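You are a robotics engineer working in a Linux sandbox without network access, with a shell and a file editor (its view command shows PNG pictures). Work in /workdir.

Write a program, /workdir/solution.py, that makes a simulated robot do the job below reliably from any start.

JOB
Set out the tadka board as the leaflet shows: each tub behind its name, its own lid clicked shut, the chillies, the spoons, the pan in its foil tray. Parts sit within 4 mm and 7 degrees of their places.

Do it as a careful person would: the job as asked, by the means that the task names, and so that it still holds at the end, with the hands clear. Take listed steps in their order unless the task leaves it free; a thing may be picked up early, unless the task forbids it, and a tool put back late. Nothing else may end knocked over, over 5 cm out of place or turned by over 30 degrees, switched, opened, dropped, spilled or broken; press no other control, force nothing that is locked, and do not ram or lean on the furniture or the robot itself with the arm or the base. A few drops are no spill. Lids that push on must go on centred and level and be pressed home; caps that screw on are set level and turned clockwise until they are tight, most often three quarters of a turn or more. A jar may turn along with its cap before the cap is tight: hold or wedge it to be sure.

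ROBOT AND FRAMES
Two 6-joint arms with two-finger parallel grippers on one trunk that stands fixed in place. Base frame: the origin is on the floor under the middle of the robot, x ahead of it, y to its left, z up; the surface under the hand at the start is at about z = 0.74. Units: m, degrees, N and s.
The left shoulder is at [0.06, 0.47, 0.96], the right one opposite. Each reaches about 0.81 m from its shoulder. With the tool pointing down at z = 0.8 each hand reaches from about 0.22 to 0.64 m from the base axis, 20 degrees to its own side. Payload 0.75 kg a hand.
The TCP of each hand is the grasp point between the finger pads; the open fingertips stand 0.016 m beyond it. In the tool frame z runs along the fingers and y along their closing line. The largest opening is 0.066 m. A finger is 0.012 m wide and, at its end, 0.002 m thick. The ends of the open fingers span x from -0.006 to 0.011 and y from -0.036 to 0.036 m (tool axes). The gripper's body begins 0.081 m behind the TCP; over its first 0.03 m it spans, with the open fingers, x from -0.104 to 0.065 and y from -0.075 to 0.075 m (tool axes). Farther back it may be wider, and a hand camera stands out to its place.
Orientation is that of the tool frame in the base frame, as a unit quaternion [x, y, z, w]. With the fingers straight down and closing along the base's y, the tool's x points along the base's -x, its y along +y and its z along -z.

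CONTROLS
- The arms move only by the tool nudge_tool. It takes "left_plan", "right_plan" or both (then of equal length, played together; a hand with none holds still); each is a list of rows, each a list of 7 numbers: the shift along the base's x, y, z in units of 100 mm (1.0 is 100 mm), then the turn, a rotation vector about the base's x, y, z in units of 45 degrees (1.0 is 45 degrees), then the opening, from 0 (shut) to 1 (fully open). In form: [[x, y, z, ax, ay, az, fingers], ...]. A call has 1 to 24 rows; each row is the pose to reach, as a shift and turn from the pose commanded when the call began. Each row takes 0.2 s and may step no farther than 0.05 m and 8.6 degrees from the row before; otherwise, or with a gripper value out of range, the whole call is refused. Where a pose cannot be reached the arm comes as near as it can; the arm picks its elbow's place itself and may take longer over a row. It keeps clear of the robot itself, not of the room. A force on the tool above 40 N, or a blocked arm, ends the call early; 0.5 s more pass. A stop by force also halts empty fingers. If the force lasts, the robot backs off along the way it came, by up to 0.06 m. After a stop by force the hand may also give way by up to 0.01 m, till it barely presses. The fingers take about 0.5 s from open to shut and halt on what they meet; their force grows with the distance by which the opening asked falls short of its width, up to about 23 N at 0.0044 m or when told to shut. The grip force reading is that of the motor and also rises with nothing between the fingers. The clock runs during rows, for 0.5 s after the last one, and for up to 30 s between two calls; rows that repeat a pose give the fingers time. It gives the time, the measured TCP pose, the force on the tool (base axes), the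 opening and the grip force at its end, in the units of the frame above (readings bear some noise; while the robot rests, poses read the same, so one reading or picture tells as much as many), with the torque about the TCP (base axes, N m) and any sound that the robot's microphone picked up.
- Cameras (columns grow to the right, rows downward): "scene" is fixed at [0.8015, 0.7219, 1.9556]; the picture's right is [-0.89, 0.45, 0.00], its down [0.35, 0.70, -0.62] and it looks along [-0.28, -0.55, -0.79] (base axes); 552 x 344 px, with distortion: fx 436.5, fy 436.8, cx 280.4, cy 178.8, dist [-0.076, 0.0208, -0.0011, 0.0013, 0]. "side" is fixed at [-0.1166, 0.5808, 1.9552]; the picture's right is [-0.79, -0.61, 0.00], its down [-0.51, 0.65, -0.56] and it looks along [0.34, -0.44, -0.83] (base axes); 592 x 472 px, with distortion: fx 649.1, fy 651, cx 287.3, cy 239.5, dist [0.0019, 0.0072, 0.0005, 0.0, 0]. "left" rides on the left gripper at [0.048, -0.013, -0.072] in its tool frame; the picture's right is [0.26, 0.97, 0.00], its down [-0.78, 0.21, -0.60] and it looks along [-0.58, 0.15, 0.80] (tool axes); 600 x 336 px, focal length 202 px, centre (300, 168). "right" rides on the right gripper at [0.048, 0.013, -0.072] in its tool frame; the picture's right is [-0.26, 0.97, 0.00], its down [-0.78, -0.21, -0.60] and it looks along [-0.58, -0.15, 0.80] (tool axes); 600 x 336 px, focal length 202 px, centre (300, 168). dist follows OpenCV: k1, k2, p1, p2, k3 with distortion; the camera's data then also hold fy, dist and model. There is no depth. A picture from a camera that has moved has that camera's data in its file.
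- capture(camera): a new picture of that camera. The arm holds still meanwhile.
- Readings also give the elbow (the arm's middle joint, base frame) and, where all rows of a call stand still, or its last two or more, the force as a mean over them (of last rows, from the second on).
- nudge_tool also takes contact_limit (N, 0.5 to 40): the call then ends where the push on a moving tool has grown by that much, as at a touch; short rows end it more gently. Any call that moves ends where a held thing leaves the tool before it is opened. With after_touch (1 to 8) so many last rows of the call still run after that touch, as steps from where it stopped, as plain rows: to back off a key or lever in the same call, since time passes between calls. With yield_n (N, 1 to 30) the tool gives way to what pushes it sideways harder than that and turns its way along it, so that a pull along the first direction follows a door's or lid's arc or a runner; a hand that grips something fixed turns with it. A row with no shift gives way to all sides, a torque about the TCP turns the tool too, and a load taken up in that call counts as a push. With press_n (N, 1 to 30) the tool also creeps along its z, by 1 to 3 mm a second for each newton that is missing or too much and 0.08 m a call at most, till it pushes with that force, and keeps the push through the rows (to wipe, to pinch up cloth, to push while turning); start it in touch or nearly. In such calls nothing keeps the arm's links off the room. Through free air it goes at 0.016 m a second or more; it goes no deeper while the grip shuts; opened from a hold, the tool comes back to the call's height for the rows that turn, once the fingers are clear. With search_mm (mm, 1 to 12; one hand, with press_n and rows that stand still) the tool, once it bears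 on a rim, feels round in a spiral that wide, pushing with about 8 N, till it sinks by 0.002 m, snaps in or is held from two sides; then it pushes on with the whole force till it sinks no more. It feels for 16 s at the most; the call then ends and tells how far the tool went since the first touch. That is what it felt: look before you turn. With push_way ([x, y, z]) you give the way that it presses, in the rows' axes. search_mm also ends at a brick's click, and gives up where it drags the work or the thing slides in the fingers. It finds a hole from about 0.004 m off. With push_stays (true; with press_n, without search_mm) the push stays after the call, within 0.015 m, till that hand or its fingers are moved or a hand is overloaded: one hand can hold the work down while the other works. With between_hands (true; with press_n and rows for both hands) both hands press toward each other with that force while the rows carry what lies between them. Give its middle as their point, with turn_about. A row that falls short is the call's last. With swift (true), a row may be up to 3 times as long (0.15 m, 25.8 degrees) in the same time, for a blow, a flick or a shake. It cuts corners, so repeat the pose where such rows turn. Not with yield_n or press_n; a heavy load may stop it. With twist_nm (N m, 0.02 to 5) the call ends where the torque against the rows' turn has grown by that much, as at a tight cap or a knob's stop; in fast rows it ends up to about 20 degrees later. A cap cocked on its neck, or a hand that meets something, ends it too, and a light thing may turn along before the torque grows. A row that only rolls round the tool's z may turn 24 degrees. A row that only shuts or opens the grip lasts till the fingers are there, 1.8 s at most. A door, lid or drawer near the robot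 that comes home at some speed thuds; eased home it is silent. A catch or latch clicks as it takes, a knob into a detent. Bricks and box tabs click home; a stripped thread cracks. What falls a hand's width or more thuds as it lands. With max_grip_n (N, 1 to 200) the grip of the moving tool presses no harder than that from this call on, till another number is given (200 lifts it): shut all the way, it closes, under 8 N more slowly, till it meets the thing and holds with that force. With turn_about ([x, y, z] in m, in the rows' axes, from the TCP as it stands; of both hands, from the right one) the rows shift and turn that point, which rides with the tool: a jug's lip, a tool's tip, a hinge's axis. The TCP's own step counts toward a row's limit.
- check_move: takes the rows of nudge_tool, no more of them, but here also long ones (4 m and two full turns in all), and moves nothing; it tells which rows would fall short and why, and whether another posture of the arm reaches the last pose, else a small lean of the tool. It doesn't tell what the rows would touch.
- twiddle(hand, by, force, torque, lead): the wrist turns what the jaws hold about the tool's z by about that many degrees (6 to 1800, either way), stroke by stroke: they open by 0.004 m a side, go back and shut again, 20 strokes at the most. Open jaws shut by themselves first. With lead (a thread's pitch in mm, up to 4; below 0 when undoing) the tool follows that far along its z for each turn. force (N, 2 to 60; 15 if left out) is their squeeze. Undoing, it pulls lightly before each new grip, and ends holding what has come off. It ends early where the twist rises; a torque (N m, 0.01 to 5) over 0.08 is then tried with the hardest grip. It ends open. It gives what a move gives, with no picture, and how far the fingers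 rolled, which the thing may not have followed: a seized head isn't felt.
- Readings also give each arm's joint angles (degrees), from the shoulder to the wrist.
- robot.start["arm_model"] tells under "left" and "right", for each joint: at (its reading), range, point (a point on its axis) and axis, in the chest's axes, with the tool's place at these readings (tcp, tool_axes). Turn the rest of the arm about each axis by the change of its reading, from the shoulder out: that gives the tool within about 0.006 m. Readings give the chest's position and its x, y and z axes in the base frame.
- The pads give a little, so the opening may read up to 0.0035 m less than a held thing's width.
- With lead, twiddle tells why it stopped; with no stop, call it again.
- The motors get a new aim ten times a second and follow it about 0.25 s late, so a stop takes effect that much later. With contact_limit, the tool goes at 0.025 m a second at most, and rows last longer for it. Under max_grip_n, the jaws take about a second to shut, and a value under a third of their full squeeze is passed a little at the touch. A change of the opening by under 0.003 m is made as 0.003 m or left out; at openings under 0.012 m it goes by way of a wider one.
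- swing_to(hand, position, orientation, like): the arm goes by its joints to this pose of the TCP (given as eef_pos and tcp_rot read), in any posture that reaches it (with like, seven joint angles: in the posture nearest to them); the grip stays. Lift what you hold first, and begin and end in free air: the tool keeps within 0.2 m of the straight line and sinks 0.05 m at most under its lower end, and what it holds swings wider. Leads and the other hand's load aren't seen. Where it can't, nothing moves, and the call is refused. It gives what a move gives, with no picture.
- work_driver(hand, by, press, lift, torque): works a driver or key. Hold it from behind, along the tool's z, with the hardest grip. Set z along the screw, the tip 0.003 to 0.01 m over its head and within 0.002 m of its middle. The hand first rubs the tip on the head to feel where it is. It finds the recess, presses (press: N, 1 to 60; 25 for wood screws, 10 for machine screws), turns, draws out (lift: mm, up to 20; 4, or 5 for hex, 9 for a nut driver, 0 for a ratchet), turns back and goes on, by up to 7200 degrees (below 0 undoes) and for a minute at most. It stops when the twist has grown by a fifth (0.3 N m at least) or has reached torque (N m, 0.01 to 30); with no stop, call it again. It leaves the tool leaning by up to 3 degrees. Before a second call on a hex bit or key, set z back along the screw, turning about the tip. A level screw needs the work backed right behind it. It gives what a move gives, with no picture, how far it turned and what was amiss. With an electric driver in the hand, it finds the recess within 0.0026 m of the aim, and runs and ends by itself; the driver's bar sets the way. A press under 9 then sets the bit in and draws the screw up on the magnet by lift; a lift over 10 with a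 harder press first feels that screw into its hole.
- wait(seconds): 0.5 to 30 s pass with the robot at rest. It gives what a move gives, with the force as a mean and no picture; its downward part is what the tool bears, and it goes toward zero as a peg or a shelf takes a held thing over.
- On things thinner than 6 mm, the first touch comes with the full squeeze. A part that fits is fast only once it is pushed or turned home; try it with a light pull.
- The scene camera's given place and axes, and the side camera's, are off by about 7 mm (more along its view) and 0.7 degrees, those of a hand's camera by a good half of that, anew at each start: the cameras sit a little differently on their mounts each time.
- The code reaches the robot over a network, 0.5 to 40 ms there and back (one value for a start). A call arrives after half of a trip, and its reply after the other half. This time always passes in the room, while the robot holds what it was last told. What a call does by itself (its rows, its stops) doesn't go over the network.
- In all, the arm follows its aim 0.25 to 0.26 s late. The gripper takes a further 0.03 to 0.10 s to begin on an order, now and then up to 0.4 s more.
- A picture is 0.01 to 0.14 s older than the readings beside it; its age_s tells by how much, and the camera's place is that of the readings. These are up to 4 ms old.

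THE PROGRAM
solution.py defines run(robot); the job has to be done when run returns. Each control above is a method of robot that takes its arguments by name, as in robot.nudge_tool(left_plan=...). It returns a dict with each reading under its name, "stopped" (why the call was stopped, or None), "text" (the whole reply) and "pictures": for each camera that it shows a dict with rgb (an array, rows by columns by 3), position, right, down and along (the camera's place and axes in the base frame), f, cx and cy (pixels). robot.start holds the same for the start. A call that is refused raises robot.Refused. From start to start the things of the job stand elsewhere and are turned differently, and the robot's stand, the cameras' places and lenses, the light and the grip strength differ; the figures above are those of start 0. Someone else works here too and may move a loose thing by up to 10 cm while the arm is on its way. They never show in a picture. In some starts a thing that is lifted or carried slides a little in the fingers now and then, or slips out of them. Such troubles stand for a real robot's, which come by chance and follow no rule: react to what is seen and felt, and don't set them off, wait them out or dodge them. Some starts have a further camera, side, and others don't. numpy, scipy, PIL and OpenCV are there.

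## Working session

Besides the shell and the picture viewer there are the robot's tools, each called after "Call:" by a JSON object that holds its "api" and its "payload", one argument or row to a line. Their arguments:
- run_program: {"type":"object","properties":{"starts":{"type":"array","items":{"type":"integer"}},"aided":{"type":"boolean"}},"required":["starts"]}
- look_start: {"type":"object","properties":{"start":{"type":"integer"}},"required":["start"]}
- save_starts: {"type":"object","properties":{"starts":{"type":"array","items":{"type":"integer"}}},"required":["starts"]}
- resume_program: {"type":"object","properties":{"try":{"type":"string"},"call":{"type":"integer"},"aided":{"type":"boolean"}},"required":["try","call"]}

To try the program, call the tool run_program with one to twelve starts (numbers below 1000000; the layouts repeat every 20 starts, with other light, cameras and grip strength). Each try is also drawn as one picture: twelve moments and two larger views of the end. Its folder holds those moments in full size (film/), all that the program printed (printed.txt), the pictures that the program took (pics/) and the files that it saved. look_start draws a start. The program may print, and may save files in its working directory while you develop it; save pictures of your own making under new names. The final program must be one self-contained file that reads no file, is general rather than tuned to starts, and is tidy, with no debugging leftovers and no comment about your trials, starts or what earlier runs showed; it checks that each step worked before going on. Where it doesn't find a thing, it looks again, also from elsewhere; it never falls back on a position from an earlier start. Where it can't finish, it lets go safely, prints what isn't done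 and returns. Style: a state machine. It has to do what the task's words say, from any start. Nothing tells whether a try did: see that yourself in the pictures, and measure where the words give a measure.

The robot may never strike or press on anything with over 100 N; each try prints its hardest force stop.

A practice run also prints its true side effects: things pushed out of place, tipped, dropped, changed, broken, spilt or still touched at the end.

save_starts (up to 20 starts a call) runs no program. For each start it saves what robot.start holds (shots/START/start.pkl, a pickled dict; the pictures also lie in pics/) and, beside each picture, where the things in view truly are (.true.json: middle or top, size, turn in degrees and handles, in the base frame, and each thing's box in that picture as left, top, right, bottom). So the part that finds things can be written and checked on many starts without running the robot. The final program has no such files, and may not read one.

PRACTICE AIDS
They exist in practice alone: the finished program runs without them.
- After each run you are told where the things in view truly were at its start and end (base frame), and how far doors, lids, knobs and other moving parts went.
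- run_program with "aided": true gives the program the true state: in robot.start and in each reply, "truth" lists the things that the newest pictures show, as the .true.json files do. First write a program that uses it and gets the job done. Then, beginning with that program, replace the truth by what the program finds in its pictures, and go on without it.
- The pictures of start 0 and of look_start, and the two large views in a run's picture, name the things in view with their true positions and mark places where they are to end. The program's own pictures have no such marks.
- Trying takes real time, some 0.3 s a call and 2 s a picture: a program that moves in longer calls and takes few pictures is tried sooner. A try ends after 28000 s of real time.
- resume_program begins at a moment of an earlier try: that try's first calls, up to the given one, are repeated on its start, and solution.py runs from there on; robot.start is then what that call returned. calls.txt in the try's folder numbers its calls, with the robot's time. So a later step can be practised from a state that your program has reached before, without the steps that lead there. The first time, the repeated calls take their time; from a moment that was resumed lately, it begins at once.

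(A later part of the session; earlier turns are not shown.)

```bash
cd /workdir; wc -l src/*.py; ls exp dev
```

```text
   186 src/10_geometry.py
   356 src/20_vision.py
    72 src/24_gripper.py
    43 src/25_board.py
   364 src/26_things.py
   363 src/30_arm.py
    91 src/40_find.py
   140 src/45_scene.py
   142 src/50_plan.py
    82 src/55_drag.py
   480 src/60_job.py
  2319 total
dev:
__pycache__
b1.py
ba.pkl
ba_board.py
build.py
e1.py
e2.py
ed.py
err1.pkl
err1.py
err2.py
f1.py
f10.py
f11.py
f2.py
f3.py
f4.py
f5.py
f6.py
f7.py
f8.py
f9.py
fo1.py
fo10.py
fo11.py
fo12.py
fo13.py
fo14.py
fo15.py
fo16.py
fo2.py
fo20.py
fo21.py
fo22.py
fo3.py
fo4.py
fo5.py
fo6.py
fo7.py
fo8.py
fo9.py
fric.py
fric2.py
g1.py
g2.py
g3.py
g4.py
g5.py
grip1.py
grip2.py
grip3.py
grip4.py
grip5.py
h1.py
harness.py
k.py
l1.py
l2.py
l3.py
l4.py
l5.py
lg.sh
lib.py
p1.py
p2.py
p3.py
p4.py
p5.py
p6.py
p7.py
p8.py
q1.py
q2.py
q3.py
recal.py
replay.py
resume.py
rp1.py
sh2.py
sh3.py
sh4.py
sh5.py
shape1.py
st.py
st2.py
sv1.py
trace.py
util.py

exp:
cal1.py
close1.py
common.py
m1.py
m2.py
res.py
res_015.py
stair.py
survey1.py
x1.py
x2.py
x3.py
x4.py
x5.py
x6.py
```

```bash
cd /workdir; cat src/60_job.py
```

```text
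# ----------------------------------------------------------------------------------------------
# The job, as a state machine.
# ----------------------------------------------------------------------------------------------
class State(enum.Enum):
    SURVEY = "look over the table, calibrate the arms and find the things"
    BRING_BOARD = "slide the board to where both hands reach it well"
    CHOOSE = "take up the next part of the leaflet"
    FIND = "look for a part that is not where it was thought to be"
    PLAN = "choose the hand, the grasp and the way"
    APPROACH = "go over the part and look at it from close by"
    GRASP = "take the part"
    CARRY = "bring it over its place"
    SET_DOWN = "lower it into its place and let go"
    PRESS = "press a lid till it clicks"
    COAX = "ease the foil tray off the rim of its recess"
    CHECK = "see that the part sits where it should"
    INSPECT = "look the whole board over"
    RECOVER = "come to a safe stand after a setback"
    FINISH = "take the hands away and report"
    END = "nothing more"


# Places of the right tool (x, y, z, heading, lean) that between them show its half of the table.
LOOKOUTS = ((0.37, -0.11, 1.00, 20, 10), (0.43, -0.09, 0.94, 80, 15), (0.41, -0.15, 0.93, -20, 30),
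            (0.47, -0.11, 0.93, 45, 25), (0.31, -0.33, 0.97, 0, 5), (0.42, -0.33, 0.96, 0, 15),
            (0.54, -0.33, 0.96, 0, 20), (0.51, -0.43, 0.96, 80, 15), (0.51, -0.27, 0.96, -70, 15),
            (0.55, -0.31, 0.96, 140, 5))
PARKED = (0.30, -0.40, 1.05, -20, 0)
PRESS_FORCES, PRESS_GAPE = (10, 16, 22, 28, 34), 20 * MM
NUDGES = np.array([(0, 0), (0, 1.2), (0, -1.2), (0, 2.4), (0, -2.4), (1.6, 0), (-1.6, 0), (0, 3.6), (0, -3.6)]) * MM
COAX_TURNS, COAX_GAPE, COAX_FORCE = (0, 28, -28), 3 * MM, 2.0
MOST_TRIES = 9


def mirrored(hand, x, y, z, heading, lean):
    side = -SIDES[hand]
    return pose((x, side * y, z), tool_rotation(side * heading * DEG, lean * DEG))


class Job:
    def __init__(self, robot):
        self.robot = robot
        self.calibration = Calibration(robot.start)
        self.arms = [Arm(robot, hand, self.calibration) for hand in SIDES]
        self.scene = Scene(self.calibration)
        self.part = self.transfer = self.held = self.taken = None
        self.tries = collections.Counter()

    def run(self):
        state = State.SURVEY
        while state is not State.END:
            try:
                state = getattr(self, state.name.lower())()
            except (Setback, self.robot.Refused) as setback:
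                print(f"Setback on trying to {state.value} ({self.part.name if self.part else 'board'}): {setback}")
                self.tries[State.RECOVER] += 1
                state = self.after_setback(state, setback)

    def after_setback(self, state, setback):
        if state is State.FINISH:
            return State.END
        if self.tries[State.RECOVER] > 60:
            return State.FINISH
        only_shifted = isinstance(setback, Slip) and self.held is not None and self.holds()
        return State.CARRY if only_shifted else State.RECOVER

    # Moving and looking -----------------------------------------------------------------------
    def way(self, arm, target):
        carried = [] if self.held is None else [self.part]
        load = apply(self.held, self.part.load) if carried else ()
        solids = self.scene.supports() + self.scene.obstacles(*carried)
        return route(arm, arm.tool, target, solids, max(arm.width, arm.opening), load)

    def travel(self, arm, target):
        way = self.way(arm, target)
        if way is None:
            raise Setback("there is no clear way")
        arm.move(*way, stride=0.035 if self.held is None else 0.025)

    def park(self, *arms):
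        for arm in arms:
            target = mirrored(arm.hand, *PARKED)
            if norm(arm.tool[:3, 3] - target[:3, 3]) > 0.03:
                self.travel(arm, target)

    def take_turn(self, arm):
        """Gives the table to this arm, with its fingers open."""
        self.park(*(other for other in self.arms if other is not arm))
        arm.opening = FULL_OPENING

    def look(self, arm):
        view = arm.view(arm.picture(), arm.q)
        self.scene.watch_board(view)
        return view

    def look_at(self, point, heading, distance=0.2, leans=(20, 35, 5)):
        """A view of the point from as near this heading as the nearer hand can have it: a list of one or none."""
        arm = min(self.arms, key=lambda arm: norm(point - shoulder(arm.hand))) if self.transfer is None else self.transfer.arm
        self.take_turn(arm)
        for turn, lean in itertools.product((0, 20, -20, 40, -40, 60, -60), leans):
            tool = viewpoint(point, heading + turn * DEG, lean * DEG, distance)
            if slack(arm.joints(tool)) > 12 * DEG and self.way(arm, tool):
                self.travel(arm, tool)
                return [self.look(arm)]
        return []

    def overview(self):
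        """For a part too large to be seen whole from where it is taken, two views from farther off."""
        point = apply(self.part.place, 0.02 * UP)
        outward = math.atan2(*(point - shoulder(self.transfer.arm.hand))[1::-1])
        return [view for side in (-1, 1) if self.part.large
                for view in self.look_at(point, outward + side * 45 * DEG, 0.19, (20, 30, 5))]

    def tour(self):
        """Views of the whole table, each time from somewhat other places."""
        self.tries[State.SURVEY] += 1
        offset = 0.03 * min(1, self.tries[State.SURVEY] - 1) * bearings(2.4 * self.tries[State.SURVEY])
        views = []
        for arm in sorted(self.arms, key=lambda arm: -norm(arm.tool[:3, 3] - mirrored(arm.hand, *PARKED)[:3, 3])):
            self.take_turn(arm)
            shots = []
            for lookout in LOOKOUTS:
                tool = shifted(mirrored(arm.hand, *lookout), offset)
                while slack(arm.joints(tool)) < 10 * DEG and tool[0, 3] > 0.3:
                    tool = shifted(tool, 0.01 * unit((shoulder(arm.hand) - tool[:3, 3]) * (1, 1, 0)))
                if self.way(arm, tool):
                    self.travel(arm, tool)
                    shots.append((arm.picture(), arm.q))
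            if self.tries[State.SURVEY] == 1:
                arm.calibrate_mount([picture for picture, _ in shots])
            for shot in shots:
                views.append(arm.view(*shot))
                self.scene.watch_board(views[-1])
        for view in views:
            view.camera = self.calibration.camera(view.hand, view.q)
        return views

    # Holding a part ---------------------------------------------------------------------------
    def holds(self):
        arm, part = self.transfer.arm, self.part
        least, most = max(0.4 * part.girth, part.girth - 6 * MM), min(part.gape - 4 * MM, part.girth + 9 * MM)
        return arm.grip > 0.6 and least < arm.width < most

    def way_in(self, nudge=(0.0, 0.0)):
        """The tool's poses and pushes on the held part's way into its target."""
        if not self.holds():
            raise Setback("it has slipped out")
        target = self.scene.board.place @ shifted(self.transfer.target, (*nudge, 0))
        stages, pushes = zip(*self.part.way_in(apply(inverse(self.held), FINGERTIP)))
        return target @ np.array(stages) @ inverse(self.held), np.array(pushes) @ target[:3, :3].T

    def above(self, nudge=(0.0, 0.0)):
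        return self.way_in(nudge)[0][0]

    def see_held(self, lifted=True):
        """Looks how the part lies in the fingers now."""
        arm, part = self.transfer.arm, self.part
        part.place = arm.tool @ self.held
        view = self.look(arm)
        if not part.seen_in_hand:
            return
        tool, tip = arm.tool, apply(arm.tool, FINGERTIP)
        axes = np.kron(np.eye(2), tool[:3, :3])
        slide = axes @ spread(np.array([1.2, 4, 1.2]) * DEG, np.array([3, 0.6, 3]) * MM) @ axes.T
        leeway = slide if lifted else spread(0.5 * DEG, np.array([2, 2, 0.5]) * MM)
        leeway[2, 2] += (np.ptp(part.swivels) * DEG / 15) ** 2
        fit = max((fit_outline([view], part.shape, spun(tool @ self.taken, turn * DEG, tip), leeway, tip, 20, tries=3)
                   for turn in ((0,) if lifted else part.swivels)), key=lambda fit: fit.merit)
        if fit.share > 0.6 and fit.seen > 12:
            self.held = inverse(tool) @ fit.place
            if isinstance(part, Tub):
                turn = part.label_turn(fit.place, [view], [])
                if part.legible and abs(turn) < 25 * DEG:
                    self.held = self.held @ pose(rotation=rot_z(turn))

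    def lower(self, nudge):
        """Lowers the part till it is in or stands on something; gives its height over its target."""
        arm = self.transfer.arm
        tools, pushes = self.way_in(nudge)
        sunk = 0.0
        for tool, push in zip(tools[1:], pushes[1:]):
            for _ in range(4):
                with contextlib.suppress(Slip):
                    arm.move(raised(tool, sunk), stride=0.007, free=False, push=push)
                    break
                sunk = 0.0
            if not self.holds():
                return 0.0
            over = arm.tool[2, 3] - tool[2, 3]
            if over > 8 * MM:
                break
            sunk = max(0.0, sunk - 0.7 * over)
        return arm.tool[2, 3] - tools[-1][2, 3] + self.part.drop

    def let_go(self, arm, gape):
        arm.set_opening(gape, rows=2)
        self.held = None
        self.calibration.loosen_board(0.5 * MM)
        arm.move(backed(arm.tool, 0.015), backed(arm.tool, STANDOFF), stride=0.02)

    # The states -------------------------------------------------------------------------------
    def survey(self):
        views = self.tour()
        if self.scene.board.place is None:
            return State.SURVEY if self.tries[State.SURVEY] < 3 else State.FINISH
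        self.scene.search_all(views)
        self.scene.fence_off()
        return State.CHOOSE

    def bring_board(self):
        self.tries[State.BRING_BOARD] += 1
        board, planner = self.scene.board, BoardPlanner(self.scene, self.arms)
        way = planner.way()
        grips = way and planner.grips(way)
        if not grips:
            self.tries[State.BRING_BOARD] = MOST_TRIES
            return State.CHOOSE
        grasps, way = grips
        self.take_turn(self.arms[0])
        for arm, grasp in zip(self.arms, grasps):
            arm.opening = FULL_OPENING
            self.travel(arm, backed(board.place @ grasp, STANDOFF))
            self.look(arm)
        if norm(twist_between(way[0], board.place)[3:]) > 8 * MM:
            return State.CHOOSE
        for arm, grasp in zip(self.arms, grasps):
            arm.set_opening(board.gape)
            arm.move(board.place @ grasp, stride=0.015, free=False)
            if not arm.settle(board.place @ grasp, 2.5 * MM, 3 * MM, tries=1):
                raise Setback("the fingers did not get round its wall")
        for arm in self.arms:
            arm.set_opening(0.0, rows=2, max_grip_n=30)
            if arm.width < 3 * MM:
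                raise Setback("the fingers missed its wall")
        grasps = [inverse(way[0]) @ arm.tool for arm in self.arms]
        move_together(self.arms, [np.array(way[1:]) @ grasp for grasp in grasps])
        for arm in self.arms:
            arm.relax()
        felt = blend(*(arm.tool @ inverse(grasp) for arm, grasp in zip(self.arms, grasps)), 0.5)
        self.calibration.loosen_board(8 * MM, felt)
        self.scene.board_moved(self.calibration.board)
        for arm in self.arms:
            arm.set_opening(board.gape, rows=2)
        for arm in self.arms:
            self.let_go(arm, board.gape)
            arm.set_opening(FULL_OPENING)
            self.look(arm)
        self.park(*self.arms[1:])
        self.look_at(board.place[:3, 3] + (0, 0.02, 0), -50 * DEG, 0.26)
        return State.CHOOSE

    def open_parts(self):
        """The parts of the leaflet's first unfinished step that can still be done."""
        for step in self.scene.steps:
            parts = [part for part in step if not part.done and self.tries[part] < MOST_TRIES
                     and (part.base is None or part.base.done)]
            if parts:
                return parts
        return []

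    def choose(self):
        self.transfer = self.part = None
        for thing in (*self.scene.parts, self.scene.holder):
            if thing.place is None and self.tries[thing, State.FIND] < 3:
                self.part = thing
                return State.FIND
        if self.tries[State.BRING_BOARD] < 5 and not any(part.done for part in self.scene.parts):
            return State.BRING_BOARD
        parts = self.open_parts()
        if not parts:
            return State.INSPECT
        self.part = min(parts, key=lambda part: self.tries[part, State.PLAN])
        if self.part.place is None:
            self.tries[self.part] = MOST_TRIES
            return State.CHOOSE
        return State.PLAN

    def find(self):
        thing = self.part
        self.tries[thing, State.FIND] += 1
        if thing.last_seen is not None:
            views, area = [], area_round(thing.last_seen, 0.15)
            for heading in (0, 70, -70):
                views += self.look_at(thing.last_seen, heading * DEG, 0.27)
            self.scene.search(thing, views, area)
            thing.last_seen = None
        else:
            self.scene.search_all(self.tour())
        if thing.place is not None:
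            self.tries[thing, State.FIND] = 0
        return State.CHOOSE

    def plan(self):
        self.tries[self.part, State.PLAN] += 1
        if self.tries[self.part] >= MOST_TRIES or self.tries[self.part, State.PLAN] > 3 * MOST_TRIES:
            self.tries[self.part] = MOST_TRIES
            return State.CHOOSE
        self.transfer = Planner(self.scene, self.arms, self.part).plan()
        if self.transfer is None:
            raise Setback("no grasp will do")
        return State.APPROACH

    def approach(self):
        arm, part, scene = self.transfer.arm, self.part, self.scene
        planned = part.place
        views = self.overview()
        self.take_turn(arm)
        self.travel(arm, backed(part.place @ self.transfer.grasp, STANDOFF))
        views.insert(0, self.look(arm))
        if not scene.refit(part, views):
            part.lose()
            return State.CHOOSE
        if not scene.check_neighbours(part, views[0]):
            return State.CHOOSE
        change = twist_between(planned, part.place)
        as_planned = norm(change[3:]) < 8 * MM and norm(change[:3]) < 10 * DEG
        return State.GRASP if as_planned and freedom(arm, part.place @ self.transfer.grasp) else State.PLAN

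    def grasp(self):
        arm, part, grasp = self.transfer.arm, self.part, self.transfer.grasp
        self.tries[part] += 1
        tool = part.place @ grasp
        arm.set_opening(part.gape)
        arm.move(backed(tool, 0.022), tool, stride=0.015, free=False)
        blocked = (inverse(tool) @ arm.tool)[2, 3] < -5 * MM
        if blocked or not (arm.settle(tool, 1.6 * MM, 2 * MM, 2) or arm.settle(tool, 3 * MM, 3.5 * MM, 1)):
            raise Setback("the fingers did not get round it")
        part.take(arm)
        if not self.holds():
            raise Setback("the fingers missed it")
        off = twist_between(np.eye(4), inverse(arm.tool) @ tool) * (0, 1, 0, 1, 0, 1)
        self.held = self.taken = twisted(inverse(grasp), off, np.zeros(3))
        if len(part.swivels) > 1:
            self.see_held(lifted=False)
            self.taken, part.place = self.held, arm.tool @ self.held
        self.transfer.origin = inverse(self.scene.board.place) @ part.place
        arm.sounds.clear()
        arm.move(raised(tool, 0.02), stride=0.012, free=False)
        return State.CARRY

    def carry(self):
        self.travel(self.transfer.arm, raised(self.above(), 12 * MM))
        return State.SET_DOWN

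    def set_down(self):
        arm, part = self.transfer.arm, self.part
        for nudge in NUDGES:
            for _ in range(3):
                self.see_held()
                above = self.above(nudge)
                near = norm(twist_between(arm.tool, above)[3:]) < 3 * MM
                arm.settle(above)
                if near:
                    break
            if self.lower(nudge) < 5.5 * MM:
                part.place = self.scene.board.place @ self.transfer.target
                self.let_go(arm, part.gape)
                return State.CHECK
            arm.move(above, stride=0.008, free=False)
        raise Setback("it does not go in")

    def press(self):
        arm, lid = self.transfer.arm, self.part
        self.tries[lid] += 1
        top = apply(lid.place, lid.HEIGHT * UP)
        outward = math.atan2(*(top - shoulder(arm.hand))[1::-1])
        turns, leans = np.radians(list(itertools.product((0, 20, -20), (0, 10, 20, 30, 40, 50)))).T
        tools = np.array([pose(top, tool_rotation(outward + turn, lean)) @ pose(-FINGER_EDGES[1])
                          for turn, lean in zip(turns, leans)])
        scores = ease(arm, tools, PRESS_GAPE, [], self.scene.obstacles(lid, lid.base)) * np.exp(-turns ** 2 - leans)
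        if not scores.any():
            raise Setback("the fingers can't get at it")
        tool = tools[scores.argmax()]
        arm.opening = PRESS_GAPE
        self.travel(arm, raised(tool, 0.02))
        arm.settle(raised(tool, 6 * MM), 1 * MM, 2 * MM)
        arm.move(raised(tool, -3 * MM), stride=0.006, free=False)
        for force in PRESS_FORCES:
            arm.push_down(tool, force)
            if arm.clicked():
                break
        arm.move(tool, raised(tool, 0.02), backed(tool, STANDOFF), stride=0.02, free=False)
        self.calibration.loosen_board(1 * MM)
        lid.place = raised(lid.place, -2 * MM * arm.clicked())
        return State.CHECK

    def coax(self):
        foil, scene = self.part, self.scene
        self.tries[foil] += 1
        seat = scene.board.place @ foil.goal
        low = math.atan2(*(seat[:3, :3].T @ foil.place[:3, 2])[1::-1])
        tools = np.array([[seat @ foil.drawing(low + turn * DEG, lean) for turn in COAX_TURNS] for lean in (-10, -16)])
        scores = np.array([[ease(arm, some, COAX_GAPE, [TABLE_SOLID], scene.obstacles(foil)).min() for some in tools]
                           for arm in self.arms])
        if not scores.any():
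            raise Setback("the fingers can't get at it")
        hand, best = np.unravel_index(scores.argmax(), scores.shape)
        arm = self.transfer.arm = self.arms[hand]
        self.take_turn(arm)
        for turn, tool in zip(COAX_TURNS, tools[best]):
            outward = seat[:3, :3] @ bearings(low + turn * DEG)
            clear = shifted(tool, -9 * MM * outward)
            if arm.opening != COAX_GAPE:
                self.travel(arm, raised(clear, 0.05))
                arm.set_opening(COAX_GAPE)
            arm.move(raised(clear, 9 * MM), raised(clear, -3 * MM), stride=0.006, free=False)
            lift = arm.tool[2, 3] - tool[2, 3] + 1.5 * MM
            arm.move(raised(clear, lift), free=False)
            self.stroke(arm, tool, clear, lift, outward)
        arm.move(raised(arm.tool, 0.05), stride=0.02, free=False)
        self.calibration.loosen_board(1.5 * MM)
        foil.place = seat
        return State.CHECK

    def stroke(self, arm, tool, clear, lift, outward):
        arm.move(raised(tool, lift), stride=0.005, free=False, push=COAX_FORCE * outward)
        arm.move(raised(tool, lift + 4 * MM), stride=0.002, free=False, push=COAX_FORCE * outward)
        arm.move(raised(clear, lift + 4 * MM), stride=0.006, free=False)

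    def check(self):
        arm, part, scene = self.transfer.arm, self.part, self.scene
        arm.set_opening(FULL_OPENING)
        views = [self.look(arm)]
        views = self.overview() + views
        if not scene.refit(part, views):
            part.lose()
            return State.CHOOSE
        if isinstance(part, Tub) and not part.legible and scene.on_board(part.place):
            scene.refit(part, views + self.look_at(part.centre, yaw_of(part.place) + math.pi / 2, 0.15, (30, 40, 20)))
        if not part.sits(scene.board.place, strict=self.tries[part] < 3):
            jammed = part.tight and part.miss(scene.board.place)[0] < 7 * MM and self.tries[part] < MOST_TRIES
            return State.COAX if jammed else State.PLAN
        if isinstance(part, Lid) and not arm.clicked():
            return State.PRESS if self.tries[part] < MOST_TRIES else State.CHOOSE
        part.done = True
        return State.CHOOSE

    def inspect(self):
        scene, board = self.scene, self.scene.board.place
        views = []
        for x, y in ((0.074, -0.03), (0.074, 0.06), (-0.073, -0.07), (-0.073, 0.07)):
            views += self.look_at(apply(board, (x, y, 0.02)), yaw_of(board) + math.pi / 2, 0.2, (30, 45, 15))
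        for part in scene.parts:
            if part.done:
                scene.refit(part, views)
        return State.FINISH

    def recover(self):
        part, transfer = self.part, self.transfer
        self.tries[part] += 1
        for arm in self.arms:
            arm.limber_up()
        if self.held is not None:
            if self.holds() and transfer.target is not transfer.origin:
                transfer.target = transfer.origin
                return State.CARRY
            if self.holds():
                self.lower(NUDGES[0])
            part.place, self.held = transfer.arm.tool @ self.held, None
            part.lose()
        for arm in self.arms:
            if arm.tool[2, 3] < 0.9:
                arm.relax()
                self.let_go(arm, min(FULL_OPENING, max(arm.opening, arm.width + 10 * MM)))
        return State.CHOOSE

    def finish(self):
        for arm in self.arms:
            arm.opening = FULL_OPENING
            self.park(arm)
        return State.END


def run(robot):
    job = Job(robot)
    job.run()
    missing = [part.name for step in job.scene.steps for part in step if not part.done]
    print("Not done: " + ", ".join(missing) if missing else "The tadka board is set out.")
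```

```bash
cd /workdir; cat src/26_things.py
```

```text
# ----------------------------------------------------------------------------------------------
# The things. Each has its frame in the middle of its foot, with z up as it stands in its place.
# ----------------------------------------------------------------------------------------------
ALL_ROUND = range(0, 360, 15)
LEANS = (-30, -15, 0, 10, 20, 30, 40)


def rings(*profile, count=48):
    """The cloud of a round body, from pairs of radius and height in mm."""
    around = bearings(np.arange(count) * 2 * math.pi / count)
    return np.vstack([(radius * around + height * UP) * MM for radius, height in profile])


def pod(*stations):
    """A cloud of oval rings across x, from their x, y, half width and half height in mm."""
    angles = np.arange(16) * math.pi / 8
    return np.vstack([np.c_[np.full(16, x), y + wide * np.cos(angles), 6 + high * np.sin(angles)]
                      for x, y, wide, high in stations]) * MM


def solid_round(cloud):
    """The upright cylinder or the box that holds the cloud."""
    low, high = cloud.min(0), cloud.max(0)
    upright = low[2] == 0 and np.hypot(cloud[:, 0], cloud[:, 1]).max() < high[0] + 0.1 * MM
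    return Solid(pose((low + high) / 2 * (1, 1, 0) + low * UP), high - low, upright)


@dataclass
class Grasp:
    """The tool's pose in a thing's frame, and how little that way of taking it is liked."""
    tool: np.ndarray
    cost: float = 0.0


def pinches(point, headings, leans=LEANS, best_lean=15, depth=0.0, cost=0.0):
    """Grasps of a point; lengths are in mm and angles in degrees."""
    return [Grasp(pinch(np.array(point) * MM, heading * DEG, lean * DEG, depth * MM),
                  cost + ((lean - best_lean) / 50) ** 2) for heading in headings for lean in leans]


@dataclass
class Rest:
    """A way to lie: the pose over a point of the support, the yaws to try, and the likely supports."""
    attitude: np.ndarray
    yaws: int
    heights: tuple = (MAT_TOP, TABLE, BOARD_TOP)
    period: float = 2 * math.pi
    hidden: float = -1.0


class Thing:
    """Something to be seen and kept clear of. `place` is its pose, or None while that is unknown."""
    clouds = ()                                 # its convex pieces
    paint, step, spacing = PLAIN, EITHER, 3 * MM
    rests = (Rest(np.eye(4), 1),)
    typical_eye = UP                            # whence its outline is typical
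    grain = 4 * MM                              # the step of a search for it
    leeway = spread([0, 0, 8 * DEG], [4 * MM, 4 * MM, 1.5 * MM])
    least_share = 0.5
    grasps = ()
    seats = ()                                  # ways in which it may sit in its place, in the board's frame

    def __init__(self, name):
        self.tools = np.array([grasp.tool for grasp in self.grasps])
        self.liking = np.exp([-grasp.cost for grasp in self.grasps])
        self.name, self.place, self.last_seen = name, None, None
        self.body = [solid_round(cloud) for cloud in self.clouds]
        self.points = np.vstack(self.clouds)
        low, high = self.points.min(0), self.points.max(0)
        self.middle, self.reach = (low + high) / 2, norm(high - low) / 2

    @property
    def centre(self):
        return apply(self.place, self.middle)

    def shape(self, eye):
        return Outline(self.paint).silhouette(self.clouds, eye, self.spacing, self.step)

    def accepts(self, fit):
        return fit.matched > self.least_share * (fit.seen + 10) and fit.painted > 0.35

    def solids(self):
        return [] if self.place is None else [solid.placed(self.place) for solid in self.body]

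    def lose(self):
        if self.place is not None:
            self.place, self.last_seen = None, self.centre


class Board(Thing):
    """It is taken by the walls between its holes and its edges."""
    clouds = (lattice((-145, 145), (-130, 130), (-26, 0)), lattice((-135.4, -10.8), (11, 93), (0, 6.2)),
              lattice((-135.3, -10.9), (103, 124.8), (0, 36)))
    rests = (Rest(np.eye(4), 60, (BOARD_TOP,)),)
    grain = 10 * MM
    leeway = spread([3 * DEG, 3 * DEG, 5 * DEG], 10 * MM)
    least_share = 0.6
    grasps = [grasp for point, heading in (((-140.5, -60, -7), 90), ((-73, -126.5, -7), 0),
                                           *(((138.7, y, -7), 90) for y in (-68, 12, 92)),
                                           *(((x, 122.2, -7), 0) for x in (38, 110)))
              for grasp in pinches(point, (heading, heading + 180))]
    gape = 30 * MM

    def shape(self, eye):
        return board_shape(eye)


class Mat(Thing):
    clouds = (lattice((-160, 160), (-125, 125), (0, 9)),)
    rests = (Rest(np.eye(4), 120, (TABLE,), math.pi),)

    def shape(self, eye):
        return Outline(PALE).rectangle(-0.16, 0.16, -0.125, 0.125, 9 * MM, 8 * MM)


class Holder(Thing):
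    clouds = (lattice((-75, 75), (-13, 13), (0, 36)),)
    rests = (Rest(np.eye(4), 60, (MAT_TOP, TABLE), math.pi),)

    def shape(self, eye):
        outline = Outline(PALE).rectangle(-0.075, 0.075, -0.013, 0.013, 36 * MM, self.spacing)
        foot = Outline().rectangle(-0.075, 0.075, -0.013, 0.013, 0, self.spacing)
        facing = ((foot.points - eye) * foot.inward).sum(1) > 0.01
        return outline.add(foot.points[facing], foot.along[facing], foot.inward[facing])


class Part(Thing):
    """A thing that goes on the board: `goal` is its place in the board's frame, `base` what it needs there."""
    girth, gape, squeeze = 0.0, 0.0, 12.0       # its width in the grip, the opening round it, the force
    socket = HOLE_DEPTH                         # how deep it goes into its place
    drop = -2 * MM                              # how far above its place the hand aims to let go
    swivels = (0,)                              # by how many degrees the shutting fingers may turn it
    any_yaw = large = tight = False
    seen_in_hand = True                         # whether the camera can tell how it lies in the fingers
    tolerance = 2.6 * MM

    def __init__(self, name, goal, base=None):
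        super().__init__(name)
        self.goal, self.base = goal, base
        self.load = self.points[::1 + len(self.points) // 70]
        self.done = False

    def take(self, arm):
        arm.set_opening(0.0, rows=2, max_grip_n=self.squeeze)

    def way_in(self, grip):
        """Poses and pushes, in the frame of its place, from just above that down into it; it is held at the grip."""
        heights = np.linspace(self.socket + 4 * MM, self.drop, 1 + math.ceil((self.socket - self.drop) / (11 * MM)))
        return [(pose(height * UP), NO_PUSH) for height in heights]

    def miss(self, board):
        """How far it is from its goal: sideways, upward and by turn."""
        twist = twist_between(self.goal, inverse(board) @ self.place)
        return norm(twist[3:5]), twist[5], tilt_of(self.place) if self.any_yaw else norm(twist[:3])

    def sits(self, board, strict):
        sideways, upward, turn = self.miss(board)
        return (sideways < (self.tolerance if strict else 3.9 * MM) and abs(upward) < 4 * MM
                and turn < (4.5 if strict else 6.8) * DEG)


class RoundPart(Part):
    typical_eye = np.array([0.13, 0.0, 0.2])
    leeway = spread(0, [4 * MM, 4 * MM, 1.5 * MM])
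    any_yaw = True


class Tub(RoundPart):
    """Its label faces -y. `legible` tells whether the last look showed the label."""
    clouds = (rings((18.6, 0), (20.1, 0.7), (20.75, 2.3), (20.75, 47.7)),)
    AROUND = bearings((np.arange(360) + 90.5) * DEG)
    WALL = 20.75 * MM * AROUND + (8 + 0.5 * np.arange(72))[:, None, None] * MM * UP
    step = RISES
    least_share = 0.42
    grasps = [grasp for heading in ALL_ROUND
              for grasp in pinches((0, 0, 31), [heading], LEANS, 25, 6, wrap((heading - 90) * DEG) ** 2 / 6)]
    girth, gape, squeeze = 41 * MM, 52 * MM, 30.0
    any_yaw = legible = False
    tolerance = 3.5 * MM

    def __init__(self, colour):
        super().__init__(f"{SPICES[colour]} tub", pose((*WELLS[colour], -HOLE_DEPTH)))
        self.colour, self.paint = colour, PAINTS[colour]

    def sits(self, board, strict):
        return super().sits(board, strict) and (self.legible or not strict)

    def pattern(self):
        """How the points of the wall are meant to look: 1 for white, 0 for colour or ink."""
        ink = np.zeros((90, 600), np.uint8)
        cv2.putText(ink, SPICES[self.colour].upper(), (10, 70), cv2.FONT_HERSHEY_SIMPLEX, 2, 255, 8)
        x, y, wide, high = cv2.boundingRect(ink)
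        half = round(32 * high / wide)
        name = cv2.resize(ink[y:y + high, x:x + wide], (100, 2 * half), interpolation=cv2.INTER_AREA)
        pattern = np.full(self.WALL.shape[:2], float(self.colour == "white"))
        pattern[21:51, 123:237] = 1
        pattern[36 - half:36 + half, 130:230] -= name[::-1] / 255
        return pattern

    def label_scores(self, place, view, solids):
        """For each degree of turn, how much the view speaks for the label lying there, or against it."""
        def soften(image, wide, high):
            return gaussian_filter(image, (2 * high, 2.76 * wide), mode=("nearest", "wrap"))

        wall, pattern = apply(place, self.WALL), self.pattern()
        sight = view.eye - wall[36]
        facing = (unit(sight) * (self.AROUND @ place[:3, :3].T)).sum(1)
        pixel, squarest = norm(sight[0]) / view.focal / MM, max(0.2, facing.max())
        weights = view.sees(wall.reshape(-1, 3), solids, 0.0).reshape(pattern.shape)
        weights = weights * np.maximum(0, facing - 0.3 * squarest) * 0.18 / max(pixel, 0.5) ** 2
        level = np.log(view.sample(view.rgb, view.project(wall)).min(2) + 14)
        detail = np.clip(level - soften(level * weights, 4, 4) / (soften(weights, 4, 4) + 1e-8), -0.6, 0.6)
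        model = 0.55 * (soften(pattern, 0.7 * pixel, 0.7 * pixel / squarest) - soften(pattern, 4, 4))
        gains, costs = np.fft.rfft(2 * weights * detail), np.fft.rfft(weights)
        shapes, sizes = np.fft.rfft(model).conj(), np.fft.rfft(model ** 2).conj()
        return np.max([np.fft.irfft((gains * np.roll(shapes, rise, 0) - costs * np.roll(sizes, rise, 0)).sum(0))
                       for rise in range(-6, 7, 2)], 0)

    def label_turn(self, place, views, solids):
        """By how much the tub is turned from this place; an unseen label lies where the views don't reach."""
        scores = sum((self.label_scores(place, view, solids) for view in views), np.zeros(360))
        self.legible = scores.max() > 0.7
        if not self.legible:
            scores = gaussian_filter(scores, 25, mode="wrap") + 0.7 * (np.arange(360) == 0)
        return wrap(scores.argmax() * DEG)


class Lid(RoundPart):
    HEIGHT = 12.8 * MM
    SEAT = 38.3 * MM
    clouds = (rings((23.7, 0), (23.7, 11.6), (23.3, 12.4), (22.5, 12.8)),)
    step, spacing = RISES, 2.5 * MM
    grasps = pinches((0, 0, 5.5), ALL_ROUND)
    girth, gape, squeeze = 46.5 * MM, 58 * MM, 30.0
    socket, drop = 9.5 * MM, -1 * MM
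    tolerance = 3.8 * MM

    def __init__(self, tub):
        super().__init__(f"{tub.colour} lid", raised(tub.goal, self.SEAT), tub)
        self.paint = tub.paint


class Chilli(Part):
    """Its tip points along +x. Where there is little room it is taken askew, and may turn in the grip."""
    clouds = (pod((-29.5, 3.4, 1.8, 1.7), (-28, 3.1, 5, 3.8), (-19, 1.1, 7.3, 4.8)),
              pod((-21, 1.2, 6.7, 4.5), (-12, 0.2, 9.6, 5.2), (-6, -0.5, 8.1, 5.2), (-1, -0.7, 5.8, 5)),
              pod((-3, -0.7, 5.8, 5), (8, -0.2, 8, 5), (18, 0.9, 5.3, 4.1), (30, 2.8, 0.9, 0.4)))
    paint, step, spacing = PAINTS["maroon"], RISES, 2.2 * MM
    rests = (Rest(np.eye(4), 24),)
    swivels = range(-54, 55, 9)
    grasps = [grasp for skew in (0, -12, 12, -24, 24, -36, 36)
              for grasp in pinches((-10, 0, 5), (skew, 180 + skew), cost=math.sqrt(abs(skew) / 25))]
    girth, gape, squeeze = 18.2 * MM, 36 * MM, 4.0
    socket, drop = TRAY_TOP - TRAY_FLOOR, 1.5 * MM

    def __init__(self, name, groove):
        super().__init__(name, pose((groove, GROOVE_Y, TRAY_FLOOR), rot_z(math.pi / 2)))


class Spoon(Part):
    """Its hollow faces -y. It is taken by the edges of its handle."""
    spacing = 2.2 * MM
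    typical_eye = np.array([0.0, -1.0, 0.1])
    leeway = spread([1.5 * DEG, 1.5 * DEG, 5 * DEG], [4 * MM, 4 * MM, 1.5 * MM])
    grasps = (pinches((0, 0, 48), [90], (29, 33), 40, 4, 0.3) + pinches((0, 0, 53), [90], (37, 45, 55, 65), 40, 4)
              + pinches((0, 0, 66), [90], (37, 45, 55, 65, 80, 95, 110, 125), 40, 4, 0.15))
    girth, gape, squeeze = 10 * MM, 19 * MM, 30.0
    socket, drop = RAIL_TOP - SLOT_FLOOR, -1 * MM
    tolerance = 3.5 * MM

    def __init__(self, name, slot, length, radius, depth):
        self.bowl = pose((0, -0.7 * MM, (length - radius) * MM), rot_x(-math.pi / 2))
        self.radius = radius * MM
        cap = rings(*[(radius * math.cos(a), depth * math.sin(a)) for a in np.arange(5) * 21 * DEG], count=24)
        handle = [lattice((-half, half), (-1, 1), [z])
                  for half, z in ((5.8, 0), (6, 33), (4.2, length - 2 * radius + 1))]
        self.clouds = (np.vstack(handle), apply(self.bowl, cap))
        standing = Rest(pose((0, 0, 4 * MM), rot_z(math.pi)), 6, (MAT_TOP,), math.pi, hidden=36 * MM)
        face_up = pose((0, 0, 1 * MM), rot_x(math.atan2(depth - 1.7, length - radius) - math.pi / 2))
        face_down = pose((0, 0, 1.7 * MM), rot_z(math.pi) @ rot_x(math.pi / 2))
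        self.rests = (standing, *(Rest(shifted(attitude, [0, -self.bowl[2, 3], 0]), 48)
                                  for attitude in (face_up, face_down)))
        super().__init__(name, pose((slot, SLOT_Y, SLOT_FLOOR)))
        self.body[1] = Solid(self.bowl, np.array([2 * radius, 2 * radius, depth]) * MM, True)

    def shape(self, eye):
        count = round(5 * self.radius / self.spacing) if eye[1] < 0 else 0
        hollow = Outline(Paint(contrast=0.08)).arc((0, 0, 0), self.radius, count, FALLS).placed(self.bowl)
        return hollow.silhouette(self.clouds, eye, self.spacing)

    def miss(self, board):
        """Its turn about the handle is left to the slot."""
        sideways, upward, turn = super().miss(board)
        return sideways, upward, tilt_of(self.place) if turn < 20 * DEG else turn


class Foil(RoundPart):
    """It is taken by its wall, gently."""
    clouds = (rings((60.5, 0), (60.5, 27)),)
    grasps = [Grasp(spun(grasp.tool, turn * DEG, np.zeros(3)), grasp.cost)
              for turn in ALL_ROUND for grasp in pinches((60.5, 0, 16.5), (-90, 90), best_lean=25)]
    girth, gape, drop = 2.8 * MM, 24 * MM, 1 * MM
    large, tight, seen_in_hand = True, True, False
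    tolerance = 3.3 * MM

    def __init__(self):
        super().__init__("foil tray", pose((*FOIL_SEAT, -HOLE_DEPTH)))
        self.seats = [self.goal, raised(self.goal, 10 * MM)]
        self.seats += [self.goal @ self.dipped(low, tilt, shift, 0) for low in bearings(np.arange(8) * 45 * DEG)
                       for tilt, shift in ((6, 0), (10, -10))]

    @staticmethod
    def dipped(low, tilt, shift, height):
        """Its pose with the edge on one side lowest, at this height and this far beyond its place."""
        return twisted(np.eye(4), np.r_[np.cross(UP, low) * tilt * DEG, (low * shift + UP * height) * MM], 0.06 * low)

    @staticmethod
    def drawing(bearing, lean):
        """The pose of the shut fingers on its floor, with their edge against its wall at this bearing."""
        return pinch(53 * MM * bearings(bearing) + 5 * MM * UP, bearing + math.pi, lean * DEG)

    def take(self, arm):
        arm.nip()

    def way_in(self, grip):
        """It fits tightly, so the held edge goes in first and is drawn to the wall."""
        near = unit(grip * (1, 1, 0))
        return ([(self.dipped(near, 8, -4, height), NO_PUSH) for height in (19, 8, 3)]
                + [(self.dipped(near, tilt, 0.5, height), 0.7 * near) for tilt, height in ((7, 3), (4, 3), (2, 1))])

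    def sits(self, board, strict):
        """It can jam in its recess at a small slant."""
        _, upward, tilt = self.miss(board)
        return super().sits(board, strict) and upward < 2.2 * MM and tilt < 2.5 * DEG

    def shape(self, eye):
        outline = Outline(PALE).arc((0, 0, 27.6 * MM), 60.2 * MM, 96)
        toward = math.atan2(eye[1], eye[0])
        outline.arc((0, 0, 5.5 * MM), 59 * MM, 30, middle=toward + math.pi, span=2.4)
        if math.hypot(eye[0], eye[1]) > 0.08:
            outline.arc((0, 0, 0), 59.6 * MM, 16, middle=toward, span=1.3)
        return outline


class Pan(Part):
    """Its handle points along +x."""
    clouds = (rings((47, 0), (53, 8), (53, 37)),
              np.vstack([lattice((70, 146), (-8.2, 8.2), (31, 43)), lattice((70, 146), (-10.2, 10.2), (33, 41))]))
    rests = (Rest(np.eye(4), 36),)
    grain = 6 * MM
    grasps = pinches((80, 0, 35), (0, 180), depth=3)
    girth, gape, squeeze = 21.5 * MM, 36 * MM, 30.0
    socket = 27 * MM
    large = True
    tolerance = 2.3 * MM

    def __init__(self, foil):
        super().__init__("pan", raised(foil.goal, 1 * MM) @ pose(rotation=rot_z(-math.pi / 2)), foil)

    def shape(self, eye):
        rim = Outline().arc((0, 0, 36.7 * MM), 50.4 * MM, 90, FALLS)
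        return rim.silhouette(self.clouds[1:], eye, self.spacing, FALLS)
```

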